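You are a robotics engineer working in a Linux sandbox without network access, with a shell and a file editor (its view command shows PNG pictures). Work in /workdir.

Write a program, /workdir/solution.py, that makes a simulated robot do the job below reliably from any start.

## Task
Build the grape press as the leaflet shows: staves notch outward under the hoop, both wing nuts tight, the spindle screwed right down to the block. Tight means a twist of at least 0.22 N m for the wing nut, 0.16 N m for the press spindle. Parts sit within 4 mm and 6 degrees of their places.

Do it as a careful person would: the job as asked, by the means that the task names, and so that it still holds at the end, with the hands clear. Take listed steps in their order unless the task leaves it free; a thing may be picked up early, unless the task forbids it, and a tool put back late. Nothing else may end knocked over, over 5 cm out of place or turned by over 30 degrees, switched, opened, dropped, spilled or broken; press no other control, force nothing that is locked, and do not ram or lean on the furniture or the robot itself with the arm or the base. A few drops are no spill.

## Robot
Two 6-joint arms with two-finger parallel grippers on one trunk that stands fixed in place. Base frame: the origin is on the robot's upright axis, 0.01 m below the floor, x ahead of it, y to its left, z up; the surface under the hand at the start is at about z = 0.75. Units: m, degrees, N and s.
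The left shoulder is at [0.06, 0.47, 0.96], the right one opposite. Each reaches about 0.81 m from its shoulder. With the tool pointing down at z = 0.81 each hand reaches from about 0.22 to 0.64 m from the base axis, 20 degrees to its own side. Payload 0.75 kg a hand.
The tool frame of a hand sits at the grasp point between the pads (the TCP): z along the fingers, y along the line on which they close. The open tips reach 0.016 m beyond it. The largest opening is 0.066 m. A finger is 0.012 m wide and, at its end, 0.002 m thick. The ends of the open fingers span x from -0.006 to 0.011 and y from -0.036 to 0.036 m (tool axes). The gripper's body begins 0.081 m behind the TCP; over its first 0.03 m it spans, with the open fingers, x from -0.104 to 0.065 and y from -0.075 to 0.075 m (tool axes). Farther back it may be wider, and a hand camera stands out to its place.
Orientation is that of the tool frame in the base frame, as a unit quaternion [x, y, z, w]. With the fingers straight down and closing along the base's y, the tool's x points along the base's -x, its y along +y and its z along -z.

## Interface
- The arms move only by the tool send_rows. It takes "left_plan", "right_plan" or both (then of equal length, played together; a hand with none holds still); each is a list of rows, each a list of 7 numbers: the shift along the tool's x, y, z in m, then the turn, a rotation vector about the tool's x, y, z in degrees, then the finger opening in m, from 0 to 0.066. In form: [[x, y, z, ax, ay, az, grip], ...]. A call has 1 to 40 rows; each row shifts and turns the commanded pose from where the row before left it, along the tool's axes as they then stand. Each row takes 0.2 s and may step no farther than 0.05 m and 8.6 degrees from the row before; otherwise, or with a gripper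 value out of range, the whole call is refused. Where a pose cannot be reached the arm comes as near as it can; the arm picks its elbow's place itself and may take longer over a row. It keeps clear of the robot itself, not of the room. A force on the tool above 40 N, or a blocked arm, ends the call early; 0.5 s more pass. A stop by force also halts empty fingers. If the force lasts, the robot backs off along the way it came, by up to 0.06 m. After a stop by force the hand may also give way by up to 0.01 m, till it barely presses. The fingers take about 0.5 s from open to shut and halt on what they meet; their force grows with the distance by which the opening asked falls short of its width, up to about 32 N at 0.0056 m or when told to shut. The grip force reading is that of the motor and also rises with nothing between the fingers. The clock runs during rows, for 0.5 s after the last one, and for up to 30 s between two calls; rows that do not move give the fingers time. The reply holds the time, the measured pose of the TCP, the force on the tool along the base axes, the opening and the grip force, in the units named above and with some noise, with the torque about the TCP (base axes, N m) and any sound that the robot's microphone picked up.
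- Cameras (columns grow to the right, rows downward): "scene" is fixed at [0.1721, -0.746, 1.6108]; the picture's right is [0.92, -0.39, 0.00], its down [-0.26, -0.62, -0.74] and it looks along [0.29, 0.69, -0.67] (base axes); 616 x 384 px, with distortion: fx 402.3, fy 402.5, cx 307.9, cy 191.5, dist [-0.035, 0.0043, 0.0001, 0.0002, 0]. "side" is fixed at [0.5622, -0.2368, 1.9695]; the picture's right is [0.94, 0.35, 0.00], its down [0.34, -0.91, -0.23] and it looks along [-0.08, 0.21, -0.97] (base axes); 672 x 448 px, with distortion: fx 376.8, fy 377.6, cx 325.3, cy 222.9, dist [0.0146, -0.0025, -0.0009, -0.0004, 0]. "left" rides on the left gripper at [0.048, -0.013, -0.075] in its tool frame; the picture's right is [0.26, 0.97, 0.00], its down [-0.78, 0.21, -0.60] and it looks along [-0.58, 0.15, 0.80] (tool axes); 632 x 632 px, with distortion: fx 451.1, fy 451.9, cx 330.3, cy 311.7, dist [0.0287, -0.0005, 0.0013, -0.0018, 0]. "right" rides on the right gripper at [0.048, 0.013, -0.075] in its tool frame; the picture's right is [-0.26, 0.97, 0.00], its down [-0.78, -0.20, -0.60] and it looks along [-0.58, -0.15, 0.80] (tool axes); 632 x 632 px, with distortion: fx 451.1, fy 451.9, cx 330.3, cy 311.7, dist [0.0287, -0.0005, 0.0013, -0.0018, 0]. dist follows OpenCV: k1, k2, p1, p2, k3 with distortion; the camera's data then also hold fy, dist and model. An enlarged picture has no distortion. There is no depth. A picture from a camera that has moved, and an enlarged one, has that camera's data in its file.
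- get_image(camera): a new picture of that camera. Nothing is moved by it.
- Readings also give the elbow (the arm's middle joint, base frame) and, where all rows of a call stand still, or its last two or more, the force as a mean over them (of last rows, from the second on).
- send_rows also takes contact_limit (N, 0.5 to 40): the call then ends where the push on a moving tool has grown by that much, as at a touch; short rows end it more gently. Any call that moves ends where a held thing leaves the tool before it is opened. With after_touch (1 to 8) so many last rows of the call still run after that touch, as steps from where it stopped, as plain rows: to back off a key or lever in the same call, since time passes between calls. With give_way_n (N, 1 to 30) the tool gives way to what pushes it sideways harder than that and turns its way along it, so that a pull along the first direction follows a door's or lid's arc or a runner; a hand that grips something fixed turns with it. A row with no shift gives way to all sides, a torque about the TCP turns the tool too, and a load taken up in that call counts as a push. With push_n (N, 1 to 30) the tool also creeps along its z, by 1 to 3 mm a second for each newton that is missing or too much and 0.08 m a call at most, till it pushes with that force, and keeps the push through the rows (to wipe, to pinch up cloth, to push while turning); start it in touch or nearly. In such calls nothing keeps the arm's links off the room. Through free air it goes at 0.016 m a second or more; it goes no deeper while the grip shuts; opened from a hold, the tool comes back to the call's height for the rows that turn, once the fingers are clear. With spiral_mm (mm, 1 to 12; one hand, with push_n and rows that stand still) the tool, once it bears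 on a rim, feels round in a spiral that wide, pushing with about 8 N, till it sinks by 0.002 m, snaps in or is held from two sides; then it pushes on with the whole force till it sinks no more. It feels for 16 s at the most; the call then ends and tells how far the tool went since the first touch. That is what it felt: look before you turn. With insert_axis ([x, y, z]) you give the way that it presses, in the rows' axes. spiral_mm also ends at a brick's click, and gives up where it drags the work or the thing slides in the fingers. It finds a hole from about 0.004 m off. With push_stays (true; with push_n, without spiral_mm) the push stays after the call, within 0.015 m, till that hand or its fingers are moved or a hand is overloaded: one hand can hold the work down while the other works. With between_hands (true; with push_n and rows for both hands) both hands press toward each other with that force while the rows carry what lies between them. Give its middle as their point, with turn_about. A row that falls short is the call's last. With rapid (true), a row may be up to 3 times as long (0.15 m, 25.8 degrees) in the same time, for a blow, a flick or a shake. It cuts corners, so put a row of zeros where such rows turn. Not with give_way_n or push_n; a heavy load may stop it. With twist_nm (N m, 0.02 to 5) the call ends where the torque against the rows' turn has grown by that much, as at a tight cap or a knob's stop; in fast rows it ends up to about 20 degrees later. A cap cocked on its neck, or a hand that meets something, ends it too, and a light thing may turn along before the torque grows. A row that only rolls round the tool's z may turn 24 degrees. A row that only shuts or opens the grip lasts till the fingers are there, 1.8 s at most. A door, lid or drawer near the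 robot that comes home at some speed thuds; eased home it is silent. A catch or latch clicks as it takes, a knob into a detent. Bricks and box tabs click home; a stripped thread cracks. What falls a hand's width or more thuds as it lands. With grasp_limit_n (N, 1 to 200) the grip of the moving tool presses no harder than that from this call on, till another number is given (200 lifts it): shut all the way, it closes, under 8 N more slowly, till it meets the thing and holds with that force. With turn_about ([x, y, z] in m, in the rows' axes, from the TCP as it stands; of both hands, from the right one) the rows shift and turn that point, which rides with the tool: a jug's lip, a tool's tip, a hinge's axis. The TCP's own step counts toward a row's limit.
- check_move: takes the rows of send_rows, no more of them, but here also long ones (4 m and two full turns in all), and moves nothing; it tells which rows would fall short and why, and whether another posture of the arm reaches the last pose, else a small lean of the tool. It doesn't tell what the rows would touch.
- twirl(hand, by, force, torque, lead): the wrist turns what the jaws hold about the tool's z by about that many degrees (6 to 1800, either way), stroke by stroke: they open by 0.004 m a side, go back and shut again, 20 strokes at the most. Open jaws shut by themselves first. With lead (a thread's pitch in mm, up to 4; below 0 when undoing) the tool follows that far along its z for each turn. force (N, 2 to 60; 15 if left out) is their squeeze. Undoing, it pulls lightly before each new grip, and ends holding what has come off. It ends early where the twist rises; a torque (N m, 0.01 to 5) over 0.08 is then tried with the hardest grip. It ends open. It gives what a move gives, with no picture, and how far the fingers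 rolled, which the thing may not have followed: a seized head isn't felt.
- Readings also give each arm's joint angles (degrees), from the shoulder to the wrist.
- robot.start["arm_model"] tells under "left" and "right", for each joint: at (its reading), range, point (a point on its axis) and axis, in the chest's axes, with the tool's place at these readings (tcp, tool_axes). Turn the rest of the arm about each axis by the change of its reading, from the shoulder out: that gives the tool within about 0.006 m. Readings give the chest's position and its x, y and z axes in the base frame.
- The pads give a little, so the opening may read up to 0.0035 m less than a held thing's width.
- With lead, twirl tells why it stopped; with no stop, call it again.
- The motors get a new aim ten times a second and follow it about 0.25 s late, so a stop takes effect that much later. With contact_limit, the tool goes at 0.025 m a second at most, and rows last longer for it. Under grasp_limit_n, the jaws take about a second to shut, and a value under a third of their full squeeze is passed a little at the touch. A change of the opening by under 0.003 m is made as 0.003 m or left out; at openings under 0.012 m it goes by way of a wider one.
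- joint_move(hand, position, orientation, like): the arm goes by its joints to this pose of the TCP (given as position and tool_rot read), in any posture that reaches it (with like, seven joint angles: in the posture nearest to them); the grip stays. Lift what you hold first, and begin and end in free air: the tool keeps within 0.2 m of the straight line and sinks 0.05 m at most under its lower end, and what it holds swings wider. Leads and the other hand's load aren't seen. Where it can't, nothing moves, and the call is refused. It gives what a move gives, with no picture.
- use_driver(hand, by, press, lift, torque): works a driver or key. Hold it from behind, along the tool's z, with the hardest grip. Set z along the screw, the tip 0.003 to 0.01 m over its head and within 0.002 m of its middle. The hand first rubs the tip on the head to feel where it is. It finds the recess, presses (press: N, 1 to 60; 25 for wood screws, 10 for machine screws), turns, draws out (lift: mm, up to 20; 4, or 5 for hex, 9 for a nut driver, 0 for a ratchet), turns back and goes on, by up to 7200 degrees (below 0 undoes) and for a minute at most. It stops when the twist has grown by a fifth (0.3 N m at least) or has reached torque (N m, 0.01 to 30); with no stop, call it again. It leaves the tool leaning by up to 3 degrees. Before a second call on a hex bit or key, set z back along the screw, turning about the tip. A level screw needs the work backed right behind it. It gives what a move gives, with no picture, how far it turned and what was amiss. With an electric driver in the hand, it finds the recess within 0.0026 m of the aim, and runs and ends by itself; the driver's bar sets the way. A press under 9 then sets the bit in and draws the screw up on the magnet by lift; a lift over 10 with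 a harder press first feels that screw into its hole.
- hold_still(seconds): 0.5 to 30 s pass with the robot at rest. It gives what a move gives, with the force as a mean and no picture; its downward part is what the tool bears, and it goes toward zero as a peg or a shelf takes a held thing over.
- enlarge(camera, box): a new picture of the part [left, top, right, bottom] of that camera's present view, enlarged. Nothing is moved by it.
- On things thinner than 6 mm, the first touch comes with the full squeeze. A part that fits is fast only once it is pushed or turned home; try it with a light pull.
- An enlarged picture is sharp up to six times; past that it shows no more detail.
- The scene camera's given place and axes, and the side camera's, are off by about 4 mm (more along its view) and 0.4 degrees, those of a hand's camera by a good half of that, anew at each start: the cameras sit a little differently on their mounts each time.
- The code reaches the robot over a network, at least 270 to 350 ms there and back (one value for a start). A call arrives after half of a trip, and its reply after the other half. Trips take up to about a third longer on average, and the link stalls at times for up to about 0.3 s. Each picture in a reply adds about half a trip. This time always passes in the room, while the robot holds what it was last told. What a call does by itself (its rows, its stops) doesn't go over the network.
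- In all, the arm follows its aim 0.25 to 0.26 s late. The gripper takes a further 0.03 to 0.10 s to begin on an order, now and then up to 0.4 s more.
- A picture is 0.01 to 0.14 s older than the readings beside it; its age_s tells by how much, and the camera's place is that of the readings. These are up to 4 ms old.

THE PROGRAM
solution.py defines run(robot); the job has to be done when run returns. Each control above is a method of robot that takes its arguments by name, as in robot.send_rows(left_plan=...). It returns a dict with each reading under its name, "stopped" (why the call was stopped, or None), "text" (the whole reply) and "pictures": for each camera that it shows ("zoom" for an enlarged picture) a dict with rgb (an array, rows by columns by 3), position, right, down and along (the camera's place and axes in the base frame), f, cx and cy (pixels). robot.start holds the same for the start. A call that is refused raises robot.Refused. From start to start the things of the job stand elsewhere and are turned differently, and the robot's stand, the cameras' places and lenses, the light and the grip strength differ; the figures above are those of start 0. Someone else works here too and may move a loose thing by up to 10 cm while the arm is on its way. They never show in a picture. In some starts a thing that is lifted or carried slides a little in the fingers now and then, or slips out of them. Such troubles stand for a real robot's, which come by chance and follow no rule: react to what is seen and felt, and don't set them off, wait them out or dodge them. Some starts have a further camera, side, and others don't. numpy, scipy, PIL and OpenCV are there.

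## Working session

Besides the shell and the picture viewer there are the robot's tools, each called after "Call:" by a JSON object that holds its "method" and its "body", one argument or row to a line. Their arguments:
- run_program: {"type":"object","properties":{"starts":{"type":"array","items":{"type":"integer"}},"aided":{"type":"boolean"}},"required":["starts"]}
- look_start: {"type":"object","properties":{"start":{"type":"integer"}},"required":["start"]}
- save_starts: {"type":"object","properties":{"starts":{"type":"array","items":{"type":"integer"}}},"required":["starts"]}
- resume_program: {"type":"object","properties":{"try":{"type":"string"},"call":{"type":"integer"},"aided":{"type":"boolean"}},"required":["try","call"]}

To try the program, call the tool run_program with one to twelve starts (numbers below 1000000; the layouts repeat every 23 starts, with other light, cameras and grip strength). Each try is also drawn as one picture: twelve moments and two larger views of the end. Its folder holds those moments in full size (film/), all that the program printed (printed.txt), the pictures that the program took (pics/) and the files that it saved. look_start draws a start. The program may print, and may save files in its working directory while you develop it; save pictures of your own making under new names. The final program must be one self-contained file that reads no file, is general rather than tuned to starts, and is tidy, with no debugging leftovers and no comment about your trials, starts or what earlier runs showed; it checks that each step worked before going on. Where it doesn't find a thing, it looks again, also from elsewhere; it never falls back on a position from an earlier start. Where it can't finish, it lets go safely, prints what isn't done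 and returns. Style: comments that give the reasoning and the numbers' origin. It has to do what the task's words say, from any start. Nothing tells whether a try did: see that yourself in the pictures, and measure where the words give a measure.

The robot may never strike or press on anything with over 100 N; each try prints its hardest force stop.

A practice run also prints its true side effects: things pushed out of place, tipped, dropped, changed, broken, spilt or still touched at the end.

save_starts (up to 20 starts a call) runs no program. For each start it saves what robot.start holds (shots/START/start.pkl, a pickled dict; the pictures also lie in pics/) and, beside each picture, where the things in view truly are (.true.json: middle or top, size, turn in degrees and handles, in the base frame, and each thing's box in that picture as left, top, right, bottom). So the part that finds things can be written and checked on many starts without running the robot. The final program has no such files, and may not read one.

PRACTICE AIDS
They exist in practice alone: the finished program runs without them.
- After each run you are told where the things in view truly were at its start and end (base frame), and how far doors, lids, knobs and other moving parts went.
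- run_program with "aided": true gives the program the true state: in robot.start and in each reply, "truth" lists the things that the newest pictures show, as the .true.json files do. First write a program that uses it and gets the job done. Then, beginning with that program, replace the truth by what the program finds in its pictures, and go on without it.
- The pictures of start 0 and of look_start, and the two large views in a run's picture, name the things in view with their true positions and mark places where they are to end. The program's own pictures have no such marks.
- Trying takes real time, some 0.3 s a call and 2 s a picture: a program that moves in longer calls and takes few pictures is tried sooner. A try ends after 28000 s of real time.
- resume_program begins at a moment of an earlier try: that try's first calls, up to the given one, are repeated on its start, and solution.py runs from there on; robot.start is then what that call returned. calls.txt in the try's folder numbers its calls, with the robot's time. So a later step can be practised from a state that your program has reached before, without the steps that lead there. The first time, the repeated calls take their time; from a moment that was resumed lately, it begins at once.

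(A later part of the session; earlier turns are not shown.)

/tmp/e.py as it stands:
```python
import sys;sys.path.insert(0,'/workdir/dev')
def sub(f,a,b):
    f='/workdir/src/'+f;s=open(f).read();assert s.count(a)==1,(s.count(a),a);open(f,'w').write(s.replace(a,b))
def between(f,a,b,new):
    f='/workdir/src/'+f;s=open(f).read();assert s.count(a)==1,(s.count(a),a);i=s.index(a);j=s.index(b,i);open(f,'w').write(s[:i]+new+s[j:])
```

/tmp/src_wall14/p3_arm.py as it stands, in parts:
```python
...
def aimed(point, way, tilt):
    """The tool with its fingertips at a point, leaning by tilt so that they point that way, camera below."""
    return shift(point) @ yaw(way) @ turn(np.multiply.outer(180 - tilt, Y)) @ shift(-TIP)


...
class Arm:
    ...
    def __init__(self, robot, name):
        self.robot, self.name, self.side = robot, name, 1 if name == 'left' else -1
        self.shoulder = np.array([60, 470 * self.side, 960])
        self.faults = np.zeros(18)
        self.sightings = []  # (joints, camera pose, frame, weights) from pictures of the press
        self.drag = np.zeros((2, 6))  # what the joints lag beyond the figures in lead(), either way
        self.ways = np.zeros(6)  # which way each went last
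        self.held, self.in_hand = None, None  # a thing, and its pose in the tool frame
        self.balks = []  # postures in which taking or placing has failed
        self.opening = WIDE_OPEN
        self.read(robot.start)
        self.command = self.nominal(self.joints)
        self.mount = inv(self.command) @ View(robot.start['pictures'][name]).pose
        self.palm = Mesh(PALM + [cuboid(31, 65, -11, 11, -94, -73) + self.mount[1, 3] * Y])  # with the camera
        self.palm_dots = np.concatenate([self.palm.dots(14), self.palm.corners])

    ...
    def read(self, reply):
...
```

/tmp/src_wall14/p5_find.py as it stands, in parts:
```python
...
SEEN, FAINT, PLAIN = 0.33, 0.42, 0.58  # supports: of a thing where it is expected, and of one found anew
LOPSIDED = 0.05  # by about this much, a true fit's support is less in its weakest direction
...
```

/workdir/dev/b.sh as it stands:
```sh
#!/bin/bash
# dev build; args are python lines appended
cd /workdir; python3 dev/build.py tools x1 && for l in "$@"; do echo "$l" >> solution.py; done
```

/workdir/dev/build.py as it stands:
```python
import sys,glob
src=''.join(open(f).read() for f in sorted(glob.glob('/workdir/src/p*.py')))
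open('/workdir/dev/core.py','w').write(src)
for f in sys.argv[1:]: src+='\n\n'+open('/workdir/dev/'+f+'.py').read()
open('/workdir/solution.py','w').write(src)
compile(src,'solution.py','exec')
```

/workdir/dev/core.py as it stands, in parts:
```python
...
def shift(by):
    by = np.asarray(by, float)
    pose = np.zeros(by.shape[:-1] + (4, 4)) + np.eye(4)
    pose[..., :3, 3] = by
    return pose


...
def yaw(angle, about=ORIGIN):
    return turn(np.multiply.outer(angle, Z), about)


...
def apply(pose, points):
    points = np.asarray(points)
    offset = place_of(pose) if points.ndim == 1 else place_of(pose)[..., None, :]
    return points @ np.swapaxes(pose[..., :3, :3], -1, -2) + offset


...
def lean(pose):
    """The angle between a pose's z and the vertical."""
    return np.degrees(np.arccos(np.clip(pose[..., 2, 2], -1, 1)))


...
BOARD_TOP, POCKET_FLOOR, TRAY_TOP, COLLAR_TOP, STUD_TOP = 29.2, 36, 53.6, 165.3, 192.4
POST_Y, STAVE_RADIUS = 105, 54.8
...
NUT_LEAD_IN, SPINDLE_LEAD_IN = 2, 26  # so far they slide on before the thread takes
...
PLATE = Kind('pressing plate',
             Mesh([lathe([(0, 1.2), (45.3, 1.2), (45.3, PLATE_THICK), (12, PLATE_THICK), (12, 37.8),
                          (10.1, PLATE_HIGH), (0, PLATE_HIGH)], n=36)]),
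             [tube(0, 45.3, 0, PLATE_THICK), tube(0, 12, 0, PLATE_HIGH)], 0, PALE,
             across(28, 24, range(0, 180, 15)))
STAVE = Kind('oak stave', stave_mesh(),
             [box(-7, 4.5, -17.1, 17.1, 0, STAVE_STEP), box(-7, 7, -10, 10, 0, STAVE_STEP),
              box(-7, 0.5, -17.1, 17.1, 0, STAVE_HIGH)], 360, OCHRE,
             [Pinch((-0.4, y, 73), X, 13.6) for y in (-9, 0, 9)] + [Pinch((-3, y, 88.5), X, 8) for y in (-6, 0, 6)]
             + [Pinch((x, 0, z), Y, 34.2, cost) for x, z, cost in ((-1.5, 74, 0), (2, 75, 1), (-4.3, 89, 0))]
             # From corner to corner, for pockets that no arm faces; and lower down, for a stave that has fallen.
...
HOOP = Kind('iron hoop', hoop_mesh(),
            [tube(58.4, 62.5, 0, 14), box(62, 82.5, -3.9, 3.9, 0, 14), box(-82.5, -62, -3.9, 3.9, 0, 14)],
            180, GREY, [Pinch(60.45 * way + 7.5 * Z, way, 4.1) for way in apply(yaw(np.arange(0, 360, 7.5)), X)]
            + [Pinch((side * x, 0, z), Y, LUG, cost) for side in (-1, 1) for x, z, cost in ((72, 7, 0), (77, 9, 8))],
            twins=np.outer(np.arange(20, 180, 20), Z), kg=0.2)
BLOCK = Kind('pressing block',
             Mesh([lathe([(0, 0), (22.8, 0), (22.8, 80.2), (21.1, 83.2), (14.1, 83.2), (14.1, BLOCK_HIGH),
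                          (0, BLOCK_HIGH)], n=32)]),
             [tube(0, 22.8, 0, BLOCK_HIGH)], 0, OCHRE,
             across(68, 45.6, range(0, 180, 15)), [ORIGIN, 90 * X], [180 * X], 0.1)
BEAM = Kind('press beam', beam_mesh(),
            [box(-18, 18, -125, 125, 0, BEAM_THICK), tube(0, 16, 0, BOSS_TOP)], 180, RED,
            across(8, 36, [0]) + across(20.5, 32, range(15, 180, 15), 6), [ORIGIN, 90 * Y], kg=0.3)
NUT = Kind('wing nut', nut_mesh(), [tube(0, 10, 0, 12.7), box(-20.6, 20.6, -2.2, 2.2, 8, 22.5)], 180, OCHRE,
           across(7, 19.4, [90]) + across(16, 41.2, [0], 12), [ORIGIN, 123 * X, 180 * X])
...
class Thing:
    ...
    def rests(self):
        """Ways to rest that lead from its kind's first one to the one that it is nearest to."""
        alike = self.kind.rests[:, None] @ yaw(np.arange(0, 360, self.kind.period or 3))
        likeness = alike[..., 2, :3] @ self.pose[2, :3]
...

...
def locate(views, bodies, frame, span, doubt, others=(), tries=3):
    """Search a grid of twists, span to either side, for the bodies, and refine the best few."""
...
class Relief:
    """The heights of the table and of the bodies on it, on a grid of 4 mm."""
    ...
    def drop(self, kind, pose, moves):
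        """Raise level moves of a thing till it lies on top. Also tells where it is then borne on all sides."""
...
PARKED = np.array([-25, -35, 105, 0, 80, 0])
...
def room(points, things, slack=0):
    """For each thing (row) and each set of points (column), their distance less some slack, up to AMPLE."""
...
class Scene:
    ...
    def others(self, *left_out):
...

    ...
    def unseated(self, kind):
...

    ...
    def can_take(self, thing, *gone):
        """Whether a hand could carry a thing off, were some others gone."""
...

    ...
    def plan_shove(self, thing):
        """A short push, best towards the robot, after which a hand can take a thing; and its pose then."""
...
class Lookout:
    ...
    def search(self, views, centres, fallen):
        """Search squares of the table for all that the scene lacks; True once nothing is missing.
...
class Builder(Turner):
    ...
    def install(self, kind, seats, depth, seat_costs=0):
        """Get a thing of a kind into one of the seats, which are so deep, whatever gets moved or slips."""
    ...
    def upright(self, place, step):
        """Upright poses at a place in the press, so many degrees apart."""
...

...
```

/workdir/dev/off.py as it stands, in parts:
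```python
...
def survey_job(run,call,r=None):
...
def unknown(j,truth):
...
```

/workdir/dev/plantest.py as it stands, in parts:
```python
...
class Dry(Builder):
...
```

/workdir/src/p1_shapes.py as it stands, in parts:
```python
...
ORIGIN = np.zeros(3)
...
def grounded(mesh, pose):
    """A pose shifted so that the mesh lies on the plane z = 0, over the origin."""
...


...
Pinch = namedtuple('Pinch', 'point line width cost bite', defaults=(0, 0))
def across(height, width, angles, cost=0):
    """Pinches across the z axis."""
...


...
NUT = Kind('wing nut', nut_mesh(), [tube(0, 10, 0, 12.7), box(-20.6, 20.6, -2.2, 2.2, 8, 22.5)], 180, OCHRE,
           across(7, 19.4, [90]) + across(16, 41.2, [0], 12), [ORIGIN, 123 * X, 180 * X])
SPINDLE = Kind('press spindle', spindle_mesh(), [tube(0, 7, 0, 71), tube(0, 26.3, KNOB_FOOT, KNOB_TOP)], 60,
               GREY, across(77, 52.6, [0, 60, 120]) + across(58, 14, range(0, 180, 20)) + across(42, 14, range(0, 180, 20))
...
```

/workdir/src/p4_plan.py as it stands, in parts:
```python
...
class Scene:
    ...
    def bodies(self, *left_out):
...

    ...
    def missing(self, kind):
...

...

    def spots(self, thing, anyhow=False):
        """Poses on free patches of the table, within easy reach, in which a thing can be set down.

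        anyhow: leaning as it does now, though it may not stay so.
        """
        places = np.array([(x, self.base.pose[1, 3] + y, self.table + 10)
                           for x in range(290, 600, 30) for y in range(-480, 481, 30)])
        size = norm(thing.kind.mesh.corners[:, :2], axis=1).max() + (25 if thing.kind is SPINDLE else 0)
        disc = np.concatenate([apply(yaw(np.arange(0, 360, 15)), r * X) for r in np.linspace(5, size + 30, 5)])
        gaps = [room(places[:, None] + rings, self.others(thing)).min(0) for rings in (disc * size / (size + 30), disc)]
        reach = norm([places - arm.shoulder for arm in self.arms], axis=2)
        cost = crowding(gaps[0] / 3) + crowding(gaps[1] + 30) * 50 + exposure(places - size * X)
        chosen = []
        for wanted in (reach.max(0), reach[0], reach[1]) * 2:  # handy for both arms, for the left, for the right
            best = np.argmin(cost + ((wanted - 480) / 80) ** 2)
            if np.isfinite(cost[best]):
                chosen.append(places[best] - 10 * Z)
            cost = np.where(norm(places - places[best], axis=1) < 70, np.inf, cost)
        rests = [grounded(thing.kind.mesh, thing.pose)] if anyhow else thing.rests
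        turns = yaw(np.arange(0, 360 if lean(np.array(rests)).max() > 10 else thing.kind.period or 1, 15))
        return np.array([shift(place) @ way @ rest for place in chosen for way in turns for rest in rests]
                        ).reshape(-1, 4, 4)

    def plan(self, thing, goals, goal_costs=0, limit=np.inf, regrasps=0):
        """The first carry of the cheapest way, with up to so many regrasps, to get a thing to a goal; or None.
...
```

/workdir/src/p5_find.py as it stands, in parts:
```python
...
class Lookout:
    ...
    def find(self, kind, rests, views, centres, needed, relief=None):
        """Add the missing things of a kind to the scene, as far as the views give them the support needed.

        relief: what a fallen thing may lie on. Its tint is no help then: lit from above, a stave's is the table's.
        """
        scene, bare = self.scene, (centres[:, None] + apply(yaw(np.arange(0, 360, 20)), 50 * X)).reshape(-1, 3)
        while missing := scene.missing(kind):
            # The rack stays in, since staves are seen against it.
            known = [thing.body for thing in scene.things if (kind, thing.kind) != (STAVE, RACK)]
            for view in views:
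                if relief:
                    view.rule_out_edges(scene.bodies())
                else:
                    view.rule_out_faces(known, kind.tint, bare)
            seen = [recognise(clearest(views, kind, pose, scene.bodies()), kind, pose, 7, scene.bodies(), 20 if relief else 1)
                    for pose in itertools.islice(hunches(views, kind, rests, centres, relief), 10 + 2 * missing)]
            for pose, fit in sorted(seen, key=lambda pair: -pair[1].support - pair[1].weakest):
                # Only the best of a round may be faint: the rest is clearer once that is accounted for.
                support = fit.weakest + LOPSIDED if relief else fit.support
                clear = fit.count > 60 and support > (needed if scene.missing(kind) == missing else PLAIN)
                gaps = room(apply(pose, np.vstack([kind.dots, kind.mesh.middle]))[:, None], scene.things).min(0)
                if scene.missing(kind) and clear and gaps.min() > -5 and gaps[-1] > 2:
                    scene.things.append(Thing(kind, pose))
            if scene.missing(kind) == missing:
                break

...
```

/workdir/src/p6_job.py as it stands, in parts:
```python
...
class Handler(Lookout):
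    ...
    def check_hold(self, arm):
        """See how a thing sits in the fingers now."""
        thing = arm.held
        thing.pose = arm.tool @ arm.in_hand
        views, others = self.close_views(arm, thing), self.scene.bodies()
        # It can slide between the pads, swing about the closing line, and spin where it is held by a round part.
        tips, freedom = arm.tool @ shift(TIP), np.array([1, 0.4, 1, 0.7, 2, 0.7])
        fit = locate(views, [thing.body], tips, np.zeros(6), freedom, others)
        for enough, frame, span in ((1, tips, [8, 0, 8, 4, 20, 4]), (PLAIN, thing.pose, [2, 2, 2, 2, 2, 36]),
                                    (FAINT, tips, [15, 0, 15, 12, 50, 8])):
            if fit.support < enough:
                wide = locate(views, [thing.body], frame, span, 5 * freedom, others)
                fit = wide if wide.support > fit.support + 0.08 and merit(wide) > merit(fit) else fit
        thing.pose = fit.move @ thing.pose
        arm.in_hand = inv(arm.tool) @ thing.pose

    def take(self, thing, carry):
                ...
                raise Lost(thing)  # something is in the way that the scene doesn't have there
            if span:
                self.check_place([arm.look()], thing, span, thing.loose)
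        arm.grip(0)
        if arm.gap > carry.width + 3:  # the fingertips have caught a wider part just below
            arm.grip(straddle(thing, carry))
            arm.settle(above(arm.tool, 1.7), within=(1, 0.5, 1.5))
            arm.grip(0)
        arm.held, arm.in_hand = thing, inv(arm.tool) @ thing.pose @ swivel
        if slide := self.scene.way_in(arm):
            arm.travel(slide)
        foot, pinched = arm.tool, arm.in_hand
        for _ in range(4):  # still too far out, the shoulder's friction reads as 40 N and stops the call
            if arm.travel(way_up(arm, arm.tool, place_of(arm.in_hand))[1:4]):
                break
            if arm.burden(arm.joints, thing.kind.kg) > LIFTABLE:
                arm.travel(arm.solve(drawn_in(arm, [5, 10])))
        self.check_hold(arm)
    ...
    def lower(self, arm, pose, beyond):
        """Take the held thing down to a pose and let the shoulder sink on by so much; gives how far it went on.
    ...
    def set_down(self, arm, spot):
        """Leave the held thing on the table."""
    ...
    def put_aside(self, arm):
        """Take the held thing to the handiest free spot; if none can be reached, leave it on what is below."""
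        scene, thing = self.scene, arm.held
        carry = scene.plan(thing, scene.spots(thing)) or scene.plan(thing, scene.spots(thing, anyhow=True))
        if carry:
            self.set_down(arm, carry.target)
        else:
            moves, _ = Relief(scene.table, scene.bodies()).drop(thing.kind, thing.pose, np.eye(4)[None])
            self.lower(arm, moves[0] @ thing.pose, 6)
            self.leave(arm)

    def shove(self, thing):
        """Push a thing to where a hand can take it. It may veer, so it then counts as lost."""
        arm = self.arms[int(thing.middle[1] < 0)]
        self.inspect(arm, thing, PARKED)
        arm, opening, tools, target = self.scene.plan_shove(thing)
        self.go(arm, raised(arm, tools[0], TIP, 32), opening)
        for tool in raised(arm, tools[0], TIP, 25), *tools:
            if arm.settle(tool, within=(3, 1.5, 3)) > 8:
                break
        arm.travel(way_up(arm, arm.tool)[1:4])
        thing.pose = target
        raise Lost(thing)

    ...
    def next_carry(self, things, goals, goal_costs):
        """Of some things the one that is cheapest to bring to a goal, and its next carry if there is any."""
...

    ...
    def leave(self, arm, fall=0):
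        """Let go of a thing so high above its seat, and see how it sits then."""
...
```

```bash
cd /workdir; python3 - <<'E'
exec(open('/tmp/e.py').read())
sub('p1_shapes.py','''           across(7, 19.4, [90]) + across(16, 41.2, [0], 12), [ORIGIN, 123 * X, 180 * X])''',
'''           across(7, 19.4, [90]) + across(16, 41.2, [0], 12),
           [ORIGIN, 123 * X, (96.4, -12.7, 11.2), (96.4, 12.7, -11.2), 180 * X])''')
sub('p3_arm.py','''        self.balks = []''','''        self.pinch = 0  # the gap between the fingers when that pose was last seen
        self.balks = []''')
sub('p4_plan.py','''    def spots(self, thing, anyhow=False):
        """Poses on free patches of the table, within easy reach, in which a thing can be set down.

        anyhow: leaning as it does now, though it may not stay so.
''','''    def spots(self, thing, like=None):
        """Poses on free patches of the table, within easy reach, in which a thing can be set down.

        like: a pose whose lean it is to have there, though it may not stay so.
''')
sub('p4_plan.py','''[grounded(thing.kind.mesh, thing.pose)] if anyhow else thing.rests''','''thing.rests if like is None else [grounded(thing.kind.mesh, like)]''')
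sub('p5_find.py','''                support = fit.weakest + LOPSIDED if relief else fit.support
                clear = fit.count > 60 and support > (needed if scene.missing(kind) == missing else PLAIN)
''','''                # A short outline is more easily matched by chance.
                support = (fit.weakest + LOPSIDED if relief else fit.support) - max(62 - fit.count, 0) / 70
                clear = support > (needed if scene.missing(kind) == missing else PLAIN)
''')
sub('p6_job.py','''        fit = locate(views, [thing.body], tips, np.zeros(6), freedom, others)
''','''        slid, arm.pinch = arm.gap < arm.pinch - 3, arm.gap  # so far that the fingers have a thinner part of it
        fit = locate(views, [thing.body], tips, slid * np.array([10, 0, 28, 6, 30, 6]), (1 + 4 * slid) * freedom, others, 8)
''')
sub('p6_job.py','''        arm.held, arm.in_hand = thing, inv(arm.tool) @ thing.pose @ swivel
''','''        arm.held, arm.in_hand, arm.pinch = thing, inv(arm.tool) @ thing.pose @ swivel, arm.gap
''')
between('p6_job.py','''        carry = scene.plan(thing, scene.spots(thing)) or scene''','''    def shove(''','''        for like in None, thing.pose, aimed(ORIGIN, 0, 30) @ arm.in_hand:  # resting, as it leans, or as suits the hand
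            if carry := scene.plan(thing, scene.spots(thing, like)):
                return self.set_down(arm, carry.target)
        moves, _ = Relief(scene.table, scene.bodies()).drop(thing.kind, thing.pose, np.eye(4)[None])
        self.lower(arm, moves[0] @ thing.pose, 6)
        self.leave(arm)

''')
E
grep -n "def put" -A 34 src/p6_job.py | head -40; grep -h -A1 "PUT pressing plate" runs/0[56]*/trace.txt >/dev/null; for r in runs/05[05]* runs/061*; do echo -n "$r "; awk '/PUT pressing plate/{p=1} p&&/ lower /{sub(/.*lower/,"");gsub(/ +/," ");printf "%s", substr($0,1,14)} p&&/misfit/{printf " m%s",$4} p&&/LEFT/{sub(/.*LEFT/,"");gsub(/ +/," ");printf " L%s |",substr($0,1,12);p=0}' $r/trace.txt; echo; done
```

```text
126:    def put(self, arm, seat, depth):
127-        """Lower the held thing into a seat whose last so many mm are a close fit. False if it won't go in.
128-
129-        The arm lands within about 1 mm of its aim, which is more than some seats leave, so the thing
130-        pecks lightly at places round the aim till it sinks in.
131-        """
132-        thing = arm.held
133-        heights = np.arange(depth + 14, depth + 110, 8)
134-        gaps = room(apply(shift(np.outer(heights, Z)) @ seat, thing.kind.dots), self.scene.others()).min(0)
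135-        clear = heights[(gaps > 9).argmax()]  # from there down it may pass close by other things
136-        self.hover(arm, seat, clear)
137-        if clear > heights[0]:
138-            self.bring(arm, seat, clear - 3, (1.5, 3, 1.5))
139-            self.bring(arm, seat, heights[0] + 2, (2, 3, 2))
140-            self.check_hold(arm)
141-        self.bring(arm, seat, heights[0], (1.2, 2, 1.5))
142-        for attempt in range(14):
143-            aim = shift(apply(yaw(137.5 * attempt), 0.5 * np.sqrt(max(attempt - 2, 0)) * X)) @ seat
144-            if self.bring(arm, aim, depth + 2, (0.6, 1.2, 0.8)) > 6 and attempt > 1:
145-                break  # something is in the way
146-            if not depth or self.lower(arm, above(aim, depth - 1), 6) > 2.5:
147-                for beyond in (5, 14, 25):  # what rubs gets a firmer push, of up to 8 N
148-                    if self.lower(arm, seat, beyond) > -1.8:
149-                        break
150-                self.check_hold(arm)
151-                # The hand may hide how deep it is. If it keeps stopping short, it is let go and looked at then.
152-                allowed = [3, 2.5, 5, 5] if attempt < 3 else [4, max(depth - 3, 3), 7, 6]
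153-                if (misfit(thing.kind, thing.pose, seat) < allowed).all():
154-                    return True
155-            self.bring(arm, seat, depth + 5, (2, 3, 2))
156-            self.check_hold(arm)
157-        arm.balks.append(arm.solve(seat @ inv(arm.in_hand)))
158-        return False
159-
160-    def release(self, arm, thing, most=STRADDLE):
--
183:    def put_aside(self, arm):
184-        """Take the held thing to the handiest free spot; if none can be reached, leave it on what is below."""
185-        scene, thing = self.scene, arm.held
186-        for like in None, thing.pose, aimed(ORIGIN, 0, 30) @ arm.in_hand:  # resting, as it leans, or as suits the hand
runs/050_start34  [ 0.5 0.7 -1. m[ L [-2. 0.5 52 | [ 0.8 -0.5 -0 m[ L [-0.5 0. 54 |
runs/050_start38  [-1.2 -0.4 0. m[1.4 L [ -0.8 2.5  | [-0.4 0.8 0.1 m[1.4 L [ -1.2 0.8  |
runs/050_start41  [-0.1 0.7 -0. m[0.7 L [ -0.5 0.2  |
runs/050_start42  [ 0.8 -0.1 0. m[0.8 L [-0.8 1. 53 |
runs/050_start43  [-0.6 -0.4 -0 m[ L [ -0.2 -0.2 |
runs/050_start44  [ 0.9 0.5 -0. m[0.9 L [ 0.2 0.5 5 |
runs/050_start45  [-1.1 -0.4 -0 m[1.1 L [ -0.2 -0.9 |
runs/055_start46  [ 1.3 -1.4 -0 m[ L [ 0.4 -1.4  |
runs/055_start47  [-0.5 -0.2 -0 m[0.4 L [-1.3 0.1 5 |
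runs/055_start48  [-1. 1.2 -0.5 m[ L [ -0.8 1.3  |
runs/055_start51  [ 0.4 -0.7 1. m[1.2 L [-0.1 0.2 5 |
runs/055_start52  [-0.2 0.2 0.1 m[0.8 L [ -0.8 0.5  |
runs/055_start53  [ 0.1 0.6 0.6 m[0.9 L [ -0.5 -0.4 |
runs/055_start57  [ 0.9 -0.8 0. m[1.4 L [ 0.8 -0.3  |
runs/061_start50  [-0.4 0.9 0.  m[1.5 L [ 0.1 1.3 5 |
runs/061_start62  [-0.5 -0.9 0. m[0.9 L [ -0.4 1.1  |
runs/061_start63  [-2.1 1. 0.5  m[1.9 L [ 1.4 2.7 5 | [ 1. 1.9 -0.4 m[2.2 L [ -0.2 -2.1 | [ 0.5 1.1 -0. m[ L [ 1.7 -1.2  | [ 2.2 0.2 -0. m[ L [ 2.2 -1.1  | [ 0.9 -0.3 -0 m[ L [ 0.2 -1.2  |
runs/061_start64  [ 1.7 -0.9 -0 m[ L [ 0.9 1.3 5 |
runs/061_start65  [-1.2 -0.8 0. m[1.4 L [ 0.9 -3.3  | [-0.6 -0.7 3. [ 0.3 0.2 3.1 [ 0.6 0.3 2.9 m[0. L [ -0.1 -0.2 |
runs/061_start67  [ 0.4 -0.7 -0 m[ L [ -0.6 -0.4 |
runs/061_start68  [-1. -0.2 -0. m[1.3 L [ -0. -1.2  |
```

```bash
cd /workdir; python3 - <<'E'
exec(open('/tmp/e.py').read())
sub('p6_job.py','allowed = [3, 2.5, 5, 5] if','allowed = [3 if depth else 1.3, 2.5, 5, 5] if')
E
python3 dev/build.py; cat > dev/t1.py <<'E'
from off import *
j,V,truth,pts=survey_job('061_start64',1046)
u=unknown(j,truth);p=np.array(u[0]['centre'])*1000
t=time.time();print(j.search(V,pts,True),time.time()-t)
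th=j.scene.things[-1];print(th.middle-p,lean(th.pose),len(th.rests),th.loose)
for a in j.arms: a.joints=PARKED*1.;a.held=None
seats=j.upright([0,POST_Y,STUD_TOP-NUT_LEAD_IN],10)
t=time.time();_,c=j.next_carry([th],seats,0);print(c and (c.cost,c.arm.name,c.width,c.final,lean(c.target)),time.time()-t)
if not c: print(j.scene.can_take(th));print(j.scene.plan_shove(th)[:2])
E
dev/py t1.py
```

```text
True 7.2857749462127686
[-4.63 -1.67  9.28] 95.14897684367789 3 8
None 0.29690051078796387
FalseTraceback (most recent call last):
  File "/workdir/dev/t1.py", line 9, in <module>
    if not c: print(j.scene.can_take(th));print(j.scene.plan_shove(th)[:2])
                                                ~~~~~~~~~~~~~~~~~~^^^^
  File "/workdir/dev/core.py", line 1400, in plan_shove
    raise Trouble(f'no hand can get at the {thing.kind.name}')
core.Trouble: no hand can get at the wing nut
```

```bash
cd /workdir; python3 - <<'E'
exec(open('/tmp/e.py').read())
sub('p1_shapes.py','across(16, 41.2, [0], 12),','across(16, 41.2, [0], 12) + [Pinch((0, y, 6.3), Z, 12.7, 4) for y in (-4, 4)],')
E
python3 dev/build.py; dev/py t1.py; cat dev/plantest.py | head -70
```

```text
True 7.866407632827759
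[-4.63 -1.67  9.28] 95.14897684367789 3 8
None 0.3809187412261963
False
"dry run of the planner: plantest.py what seed layouts...   (what: letters of psHbBnS; F = each stave falls once)"
from off import *
def middle_of(k,p): d=apply(p,k.mesh.corners);return (d.min(0)+d.max(0))/2
Arm.travel=Arm.follow=Arm.settle=lambda *a,**k:True
class Dry(Builder):
    def __init__(s,n,seed):
        s.rng=rng=np.random.default_rng([n,seed]);L=pickle.load(open('layouts.pkl','rb'))[n%23];M=pickle.load(open('stands.pkl','rb'))[n];st=pickle.load(open('/workdir/shots/0/start.pkl','rb'))
        s.arms=[Arm(Fake(st),h) for h in('left','right')];P=M@L['press'];s.scene=sc=Scene(s.arms,Thing(BASE,P));s.out=[];s.fall=0
        for a in s.arms:
            a.joints=PARKED+0.
            if seed: a.faults[:12]=rng.normal(size=12)*[1,1,1,.1,.1,.2,.4,.5,.5,2,2,2]
        sc.things+=[Thing(RACK,P@shift([0,310,0])),Thing(HOLDER,P@shift([55,-345,0]))]
        for t in L['things']:
            if t['name'] in('leaflet','copper coil'): continue
            k=KINDS[t['name']];c=np.r_[apply(M,np.array(t['centre'])*1000)[:2],sc.table];t['yaw']+=heading(M[:3,0])
            if k is not SPINDLE: sc.things.append(Thing(k,shift(c)@yaw(t['yaw']+(90 if k in(HOOP,BEAM) else 0))))
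            elif t['centre'][2]*1000-sc.table>30: sc.things.append(Thing(k,P@shift([55,-345,0])))
            else:
                ps=[shift(c-middle_of(k,p)*[1,1,0])@p for p in yaw(rng.uniform(0,360,60))@k.rests[0]]
                sc.things.append(Thing(k,max(ps,key=lambda p:min(0,room(apply(p,k.dots)[None],sc.things).min()))))
        ls=[Thing(LEAFLET,P@shift([x,y,0])) for x in(190,205,225) for y in(-50,0,-100,-75,-25)]
        sc.things.append(max(ls,key=lambda l:min(8,min(room(apply(t.pose,t.kind.dots)[None],[l]).min() for t in sc.things))))
    def inspect(s,arm,thing,near):
        if next(s.scene.viewpoints(arm,thing.body,near),None) is None: s.out.append('NOVIEW')
    def take(s,thing,c):
        a=c.arm;sw=round(heading((c.start@inv(thing.pose))[:3,0]));width=c.width;a.joints=q=a.solve(c.start@c.grasp);a.held,a.in_hand,a.gap=thing,inv(c.grasp),width;r=a.solve(c.target@c.grasp)
        w=s.scene.way_in(a);b=a.burden(w[-1] if w else q,thing.kind.kg)
        s.out.append(f"{thing.kind.name.split()[-1][:2]}{a.name[0].upper()}{width:.0f}{'>%d'%(c.target[0,3]/10) if not c.final else '='+str(round(heading((inv(s.scene.base.pose)@c.target)[:3,0])/45)%8) if thing.kind is STAVE else ''}"+(f'~{sw}' if sw else '')+(f'[e{q[2]:.0f}]' if q[2]<50 else '')+(f'[E{r[2]:.0f}]' if r[2]<50 else '')+(f'[b{b:.1f}]' if b>3.7 else ''))
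        if s.fall and thing.kind.name in s.fall and not hasattr(thing,'fell'):
            thing.fell=1;a.held=None;k=thing.kind
            for _ in range(200):
                i=s.rng.integers(1,len(k.rests));p=shift(np.r_[thing.middle[:2]+s.rng.normal(size=2)*30,s.scene.table])@yaw(s.rng.uniform(0,360))@k.rests[i]
                for h in (0,18):
                    g=room(apply(above(p,h),k.dots)[None],s.scene.others(thing)).min()
                    if -.5<g<(1 if h else 99): thing.pose=above(p,h);s.out.append(f'FELL{i}');raise Lost(thing)
    def find_again(s,*a): pass
    def shove(s,t):
        a,o,T,p=s.scene.plan_shove(t);s.out.append(f'SHOVE{(place_of(p)-place_of(t.pose))[:2].round()}');t.pose=p;raise Lost(t)
    def set_down(s,arm,spot): s.put(arm,spot,0);arm.held=None
    def put(s,arm,seat,depth): arm.held.pose=seat;arm.joints=arm.solve(seat@inv(arm.in_hand));return True
    def start_nut(s,arm,seat):
        s.put(arm,seat,0);s.out.append(f'sw{s.swings(arm,arm.held,yaw(WAYS[0],place_of(seat))@arm.tool,6)[0]}');return True
    def release(s,arm,*a): arm.held=None
    def leave(s,arm,fall=0): arm.held.pose=above(arm.held.pose,-fall);arm.held=None
    def screw_down(s,th):
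        arm=st=None;A=[]
        for i in range(5):
            arm,st,a=s.best_stroke(th,arm,st,False);th.pose=th.pose@yaw(-a);A.append(a)
        s.out.append(f'turn{np.mean(A):.0f}')
if __name__=='__main__':
  for n in [int(a) for a in sys.argv[3:]] or range(23):
    j=Dry(n,int(sys.argv[2]));t=time.time();sc=j.scene;P=sc.base.pose;w=sys.argv[1];j.fall='oak stave pressing block'*('F' in w)
    done={PLATE:[P@shift(TRAY_TOP*Z)],STAVE:j.upright(36*Z,45)@shift(STAVE_RADIUS*X),HOOP:[P@shift(117*Z)],BLOCK:[P@shift(65.4*Z)],BEAM:[P@shift(COLLAR_TOP*Z)],NUT:P@shift([[0,105,181.3],[0,-105,181.3]]),SPINDLE:[]}
    for c,f,k in zip('psHbBnS',(j.lay_plate,j.stand_staves,j.slip_on_hoop,j.stand_block,j.lay_beam,j.screw_on_nuts,j.screw_in_spindle),done):
        try:
            if c in w: f();continue
        except Trouble as e:
            j.out.append(f'**{str(e)[:16]}**')
            for a in j.arms: a.held=None
        for th,p in zip([x for x in sc.things if x.kind is k],done[k]): th.pose=th.seat=p
    print(n,place_of(P)[:2].round(),f'{time.time()-t:.0f}s',' '.join(j.out),flush=True)Traceback (most recent call last):
  File "/workdir/dev/t1.py", line 9, in <module>
    if not c: print(j.scene.can_take(th));print(j.scene.plan_shove(th)[:2])
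                                                ~~~~~~~~~~~~~~~~~~^^^^
  File "/workdir/dev/core.py", line 1400, in plan_shove
    raise Trouble(f'no hand can get at the {thing.kind.name}')
core.Trouble: no hand can get at the wing nut
```

```bash
cd /workdir; cat > dev/t2.py <<'E'
from plantest import *
import collections
if sys.argv[1]=='old': NUT.pinches=NUT.pinches[:2]
C=collections.Counter();rng=np.random.default_rng(1);fails=[]
for it in range(70):
    n=int(rng.integers(20));j=Dry(n,1);sc=j.scene;P=sc.base.pose
    done={PLATE:[P@shift(TRAY_TOP*Z)],STAVE:j.upright(36*Z,45)@shift(STAVE_RADIUS*X),HOOP:[P@shift(117*Z)],BLOCK:[P@shift(65.4*Z)],BEAM:[P@shift(COLLAR_TOP*Z)],NUT:P@shift([[0,-105,181.3]])}
    for k in done:
        for th,p in zip([x for x in sc.things if x.kind is k],done[k]): th.pose=th.seat=p
    th=sc.unseated(NUT)[0];a=apply(inv(P),th.middle)[:2]
    while 1:
        u=rng.random();xy=a*(1-u)+u*np.array([0,rng.choice([-105,105])])+rng.normal(size=2)*50;i=rng.integers(1,4)
        p=P@shift([*xy,0])@yaw(rng.uniform(0,360))@NUT.rests[i]
        if room(apply(p,NUT.dots)[None],sc.others(th)).min()>0 and p[0,3]>240: break
    th.pose=p
    try: j.install(NUT,j.upright([0,POST_Y,STUD_TOP-NUT_LEAD_IN],10),2);C['ok']+=1;C[' '.join(o[:2]+o[3:5] for o in j.out if o[:2] not in('sw','tu'))]+=1
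    except Trouble as e: C['fail']+=1;fails.append((xy.round().tolist(),int(i)))
print(C,fails)
E
(dev/py t2.py old > /tmp/o1 2>&1 &  dev/py t2.py new > /tmp/o2 2>&1; wait); cat /tmp/o1 /tmp/o2
```

```text
Still running in the background as job /tmp/bash_jobs.1000/411ba5a72625 (pid 930).
```

```bash
cat /tmp/o1 /tmp/o2; ps aux | grep t2.py | head
```

```text
agent      934  0.0  0.1   5260  4132 ?        S    19:45   0:00 /bin/bash dev/py t2.py old
agent      935  0.0  0.1   5260  4220 ?        S    19:45   0:00 /bin/bash dev/py t2.py new
agent     1302  0.0  0.0   4320  2632 ?        S    19:57   0:00 grep t2.py
```

```bash
kill -- -$(cat /tmp/bash_jobs.1000/411ba5a72625/pid); cd /workdir; python3 - <<'E'
s=open('dev/t2.py').read()
i=s.index("    try: j.install")
s=s[:i]+'''    t=time.time();_,c=j.next_carry([th],j.upright([0,POST_Y,STUD_TOP-NUT_LEAD_IN],10),0)
    print(xy.round().astype(int),i,c and (round(c.cost),round(c.width)),round(time.time()-t),flush=True)
'''
open('dev/t2.py','w').write(s)
E
(timeout 100 dev/py t2.py old > /tmp/o1 2>&1 &  timeout 100 dev/py t2.py new > /tmp/o2 2>&1; wait); pkill -f t2.py; paste /tmp/o1 /tmp/o2
```

```text
[ -98 -207] 1 (59, 41) 1	[ -98 -207] 1 (59, 41) 1
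[-158 -250] 2 (62, 41) 3	[-158 -250] 2 (62, 41) 9
[ -17 -367] 1 (59, 41) 1	[ -17 -367] 1 (59, 41) 1
[-122 -107] 1 (39, 41) 0	[-122 -107] 1 (39, 41) 0
[-118 -344] 1 (60, 41) 1	[-118 -344] 1 (60, 41) 1
[  -7 -202] 3 (62, 41) 2	[  -7 -202] 3 (62, 41) 7
[-158 -377] 3 (64, 41) 3	[-158 -377] 3 (64, 41) 10
[ -30 -378] 1 (64, 41) 1	[ -30 -378] 1 (64, 41) 1
[-134 -237] 3 (61, 41) 3	[-134 -237] 3 (61, 41) 10
[-137 -179] 3 (61, 41) 3	[-137 -179] 3 (61, 41) 8
[-112  -50] 1 (40, 41) 0	[-112  -50] 1 (40, 41) 0
[ -88 -287] 2 (62, 41) 3	[ -88 -287] 2 (62, 41) 10
[-141 -360] 2 (61, 41) 2	[-141 -360] 2 (61, 41) 8
[ -48 -289] 3 (62, 41) 4	[ -48 -289] 3 (62, 41) 11
[-109 -255] 3 (62, 41) 2	[-109 -255] 3 (62, 41) 9
[   4 -372] 2 (65, 41) 3	[   4 -372] 2 (65, 41) 3
[-134 -389] 2 (65, 41) 3	[-134 -389] 2 (65, 41) 6
[ -64 -300] 2 (65, 41) 3	
[-141 -183] 3 (61, 41) 3	
[-116 -212] 1 (60, 41) 1	
[  -8 -260] 1 (40, 41) 0	
[-120 -197] 2 (62, 41) 3	
[-107 -302] 2 (61, 41) 2	
[ -35 -228] 1 (59, 41) 1	
[ -42 -145] 3 None 1	
[-227 -243] 3 (61, 41) 3	
[ -54 -166] 3 None 1	
[-189 -413] 1 (53, 41) 0	
[-252 -273] 1 (43, 41) 0	
[ -87 -312] 1 (39, 41) 0	
[ -26 -248] 2 None 1	
[-135 -346] 1 (45, 41) 0	
[ -69 -283] 2 (61, 41) 2	
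[-134 -379] 3 (63, 41) 4	
[-167 -280] 2 (61, 41) 2	
[ -94 -268] 2 (61, 41) 2	
[ -93 -223] 2 (61, 41) 2	
[  65 -155] 2 None 1	
[-122 -441] 1 (45, 41) 0	
[ -86 -249] 1 (60, 41) 1	
[ -46 -321] 3 (61, 41) 3	
[-103 -149] 1 (39, 41) 0	
[-120 -241] 3 (65, 41) 4	
[ -13 -295] 1 (61, 41) 1	
[ -83 -180] 1 (60, 41) 1	
[-196 -238] 2 (64, 41) 3	
[ -36 -281] 2 (61, 41) 4	
[-131 -358] 1 (53, 41) 0	
[ -60 -307] 2 (63, 41) 3	
[-110 -198] 2 (61, 41) 3	
[ -91 -198] 1 (59, 41) 1	
[ -55 -269] 3 (65, 41) 4	
```

```bash
cd /workdir; python3 - <<'E'
exec(open('/tmp/e.py').read())
sub('p1_shapes.py','across(16, 41.2, [0], 12) + [Pinch((0, y, 6.3), Z, 12.7, 4) for y in (-4, 4)],','across(16, 41.2, [0], 12),')
import glob,re
for f in sorted(glob.glob('runs/0[3-6]*/trace.txt')):
    L=open(f).read().split('\n')
    for i,l in enumerate(L):
        if 'LOST' in l and "'send'" in l:
            drop=any('DROP' in k for k in L[max(0,i-4):i])
            fo=next((k for k in L[i+1:] if 'FOUND' in k or 'GAVE' in k or 'END' in k),'')
            nums=lambda s:' '.join(str(round(float(x))) for x in re.search(r'[a-z] \[([^\]]*)\]',s).group(1).split()[:4])
            if not drop or 'nut' in l: print(f[5:-10],l.split()[0],l.split()[4],'DROP'*drop,nums(l),'->',nums(fo) if 'FOUND' in fo else fo[:40])
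E
```

```text
038_start2 [342 stave  39 40 56 0 -> 127 -29 7 90
038_start25 [147 stave  -47 8 130 10 -> -262 58 7 90
038_start25 [595 hoop  -180 -175 54 1 -> -180 -175 1 1
038_start25 [773 beam  216 -365 9 1 -> 278 -281 0 0
038_start25 [834 beam  -11 -210 229 42 -> -104 -246 0 0
038_start26 [541 hoop  157 357 18 1 -> 208 319 0 1
038_start26 [591 hoop  217 306 21 2 -> 208 319 0 1
038_start26 [639 hoop  217 304 17 1 -> 208 319 0 1
038_start26 [688 hoop  221 304 18 2 -> 208 319 0 1
038_start26 [736 hoop  222 301 17 2 -> 208 319 0 1
038_start26 [784 hoop  200 323 20 2 -> 208 319 0 1
038_start26 [833 hoop  218 302 12 1 -> 208 319 0 1
038_start26 [881 hoop  201 324 20 1 -> 208 319 0 1
038_start26 [930 hoop  217 309 17 2 -> 208 319 0 1
038_start26 [980 hoop  221 304 15 2 -> 208 319 0 1
038_start26 [1029 hoop  216 310 25 2 -> 208 319 0 1
038_start26 [1077 hoop  162 366 103 8 -> 208 319 0 1
038_start34 [314 stave  -87 331 43 0 -> -118 311 17 90
038_start34 [1153 stave  -250 7 56 90 -> -293 97 6 90
038_start34 [1306 stave  -274 43 44 0 -> -273 38 -1 0
038_start34 [1728 stave  50 -6 81 2 -> 48 2 26 4
038_start38 [150 stave  -256 91 44 0 -> -253 96 -1 0
038_start38 [258 stave  -265 18 26 2 -> -256 35 8 90
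038_start41 [771 block  -30 -216 47 1 -> 10 -296 22 90
041_start1 [493 stave  47 213 48 1 -> 53 210 25 90
041_start1 [1437 stave  -198 -133 124 90 -> -244 -99 6 90
041_start15 [467 stave  -194 210 43 0 -> -129 343 6 78
041_start17 [507 stave  -130 295 52 90 -> -130 294 6 90
043_start10 [888 nut  -108 -311 44 1 -> -106 -312 0 0
043_start10 [914 nut DROP -40 -139 200 23 -> -103 -225 14 120
043_start10 [971 nut DROP -102 -224 167 123 -> -102 -224 13 120
043_start14 [1056 nut DROP -222 45 18 0 -> -220 45 0 0
043_start16 [780 nut DROP -5 106 248 3 -> -100 137 0 0
043_start19 [856 nut DROP -58 -158 204 23 -> 254 79 120 66
043_start23 [497 stave  -165 -7 42 1 -> -173 -10 -1 0
043_start23 [840 block  23 -193 146 90 -> 9 -380 6 75
043_start23 [932 beam  125 -374 193 1 -> 116 -388 18 89
043_start7 [815 nut DROP -109 -451 196 0 -> -108 -452 -1 0
043_start7 [857 nut  -3 -104 252 2 -> 0 -105 190 1
043_start7 [882 nut DROP -154 -1 24 0 -> -156 -4 0 0
044_start24 [148 stave  -62 513 44 0 -> -68 516 -1 0
044_start24 [285 stave  -152 31 48 0 -> -163 34 7 90
044_start28 [593 beam  -165 -254 12 1 -> -168 -270 -1 0
044_start28 [623 beam  -166 -266 13 1 -> -169 -274 -1 0
044_start28 [655 beam  -166 -277 28 1 -> -172 -278 -1 0
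044_start28 [685 beam  -190 -220 10 1 -> -181 -244 -1 0
044_start32 [538 hoop  179 346 51 1 -> 174 347 0 1
045_start33 [644 nut  -108 -312 111 0 -> -123 -325 0 0
045_start36 [673 nut  -1 -104 220 8 -> 0 -105 190 1
045_start39 [191 stave  -40 42 201 2 -> 59 -58 60 123
045_start39 [327 stave  75 500 48 1 -> 36 546 6 90
045_start40 [544 hoop  188 320 50 1 -> 186 320 -1 1
050_start34 [738 block  63 -192 49 1 -> 65 -195 0 0
050_start38 [817 block  70 -255 51 1 -> 71 -256 -1 0
050_start38 [879 beam  162 -424 122 3 -> 161 -442 17 89
050_start41 [620 hoop  -220 -67 121 1 -> -207 -68 0 1
050_start41 [644 hoop  -206 -67 49 0 -> -201 -68 0 1
050_start41 [798 nut  0 -105 200 1 -> 0 -105 190 2
050_start42 [731 beam  3 1 202 1 -> 127 101 67 32
050_start43 [98 plate  -125 -176 43 1 -> -123 -171 0 0
050_start43 [151 stave  128 141 50 1 -> 127 144 0 0
050_start43 [1259 spindle  -250 89 46 18 -> -270 96 -2 0
050_start44 [774 nut  -171 -368 45 0 -> -174 -366 -1 0
055_start48 [370 stave  -207 93 160 2 -> [434 796s] GAVE UP dev: not found on the
055_start52 [230 stave  -46 343 44 0 -> -45 351 -1 0
055_start52 [254 stave  -46 351 44 0 -> -45 365 -1 0
058_start52 [604 hoop  94 134 225 5 -> -17 277 19 1
059_start54 [147 stave  -94 193 51 1 -> -92 196 0 0
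059_start54 [316 stave  -92 195 46 0 -> -112 200 7 70
059_start54 [695 hoop  -1 -2 147 0 -> -4 -1 118 4
059_start55 [574 hoop  -1 -5 191 18 -> -11 -23 104 52
059_start55 [832 hoop  2 2 170 3 -> 5 -2 120 11
059_start55 [921 hoop  2 1 169 5 -> 1 -7 117 14
059_start59 [645 hoop  217 302 86 3 -> 222 284 0 0
059_start59 [791 hoop  -2 -1 145 1 -> 104 116 24 16
059_start60 [477 stave  84 424 49 0 -> 86 466 8 91
059_start60 [757 hoop  -5 -2 165 6 -> -10 0 123 11
059_start60 [845 hoop  -2 0 170 3 -> -4 2 118 3
060_start52 [705 hoop  -3 2 168 7 -> -1 6 120 11
060_start52 [791 hoop  0 2 170 3 -> 0 2 118 1
061_start50 [553 beam  192 -464 40 2 -> 189 -464 -1 0
061_start50 [754 nut  -130 -212 45 0 -> -133 -189 11 100
061_start50 [1049 spindle  -28 -306 56 73 -> -31 -308 5 75
061_start65 [856 beam  132 -412 6 0 -> 195 -410 0 0
```

```bash
cd /workdir; dev/b.sh "HASTY=False" "SKIP=True" "NOSIDE=.2"; timeout 200 dev/py plantest.py pHbBnS 1 0
```

```text
0 [509.  56.] 15s plL24 hoL8 blR46 beR32 nuR19 sw100 turn96 nuR19>35 nuL19 sw125 turn160 spR18>32 spL53 turn115
```

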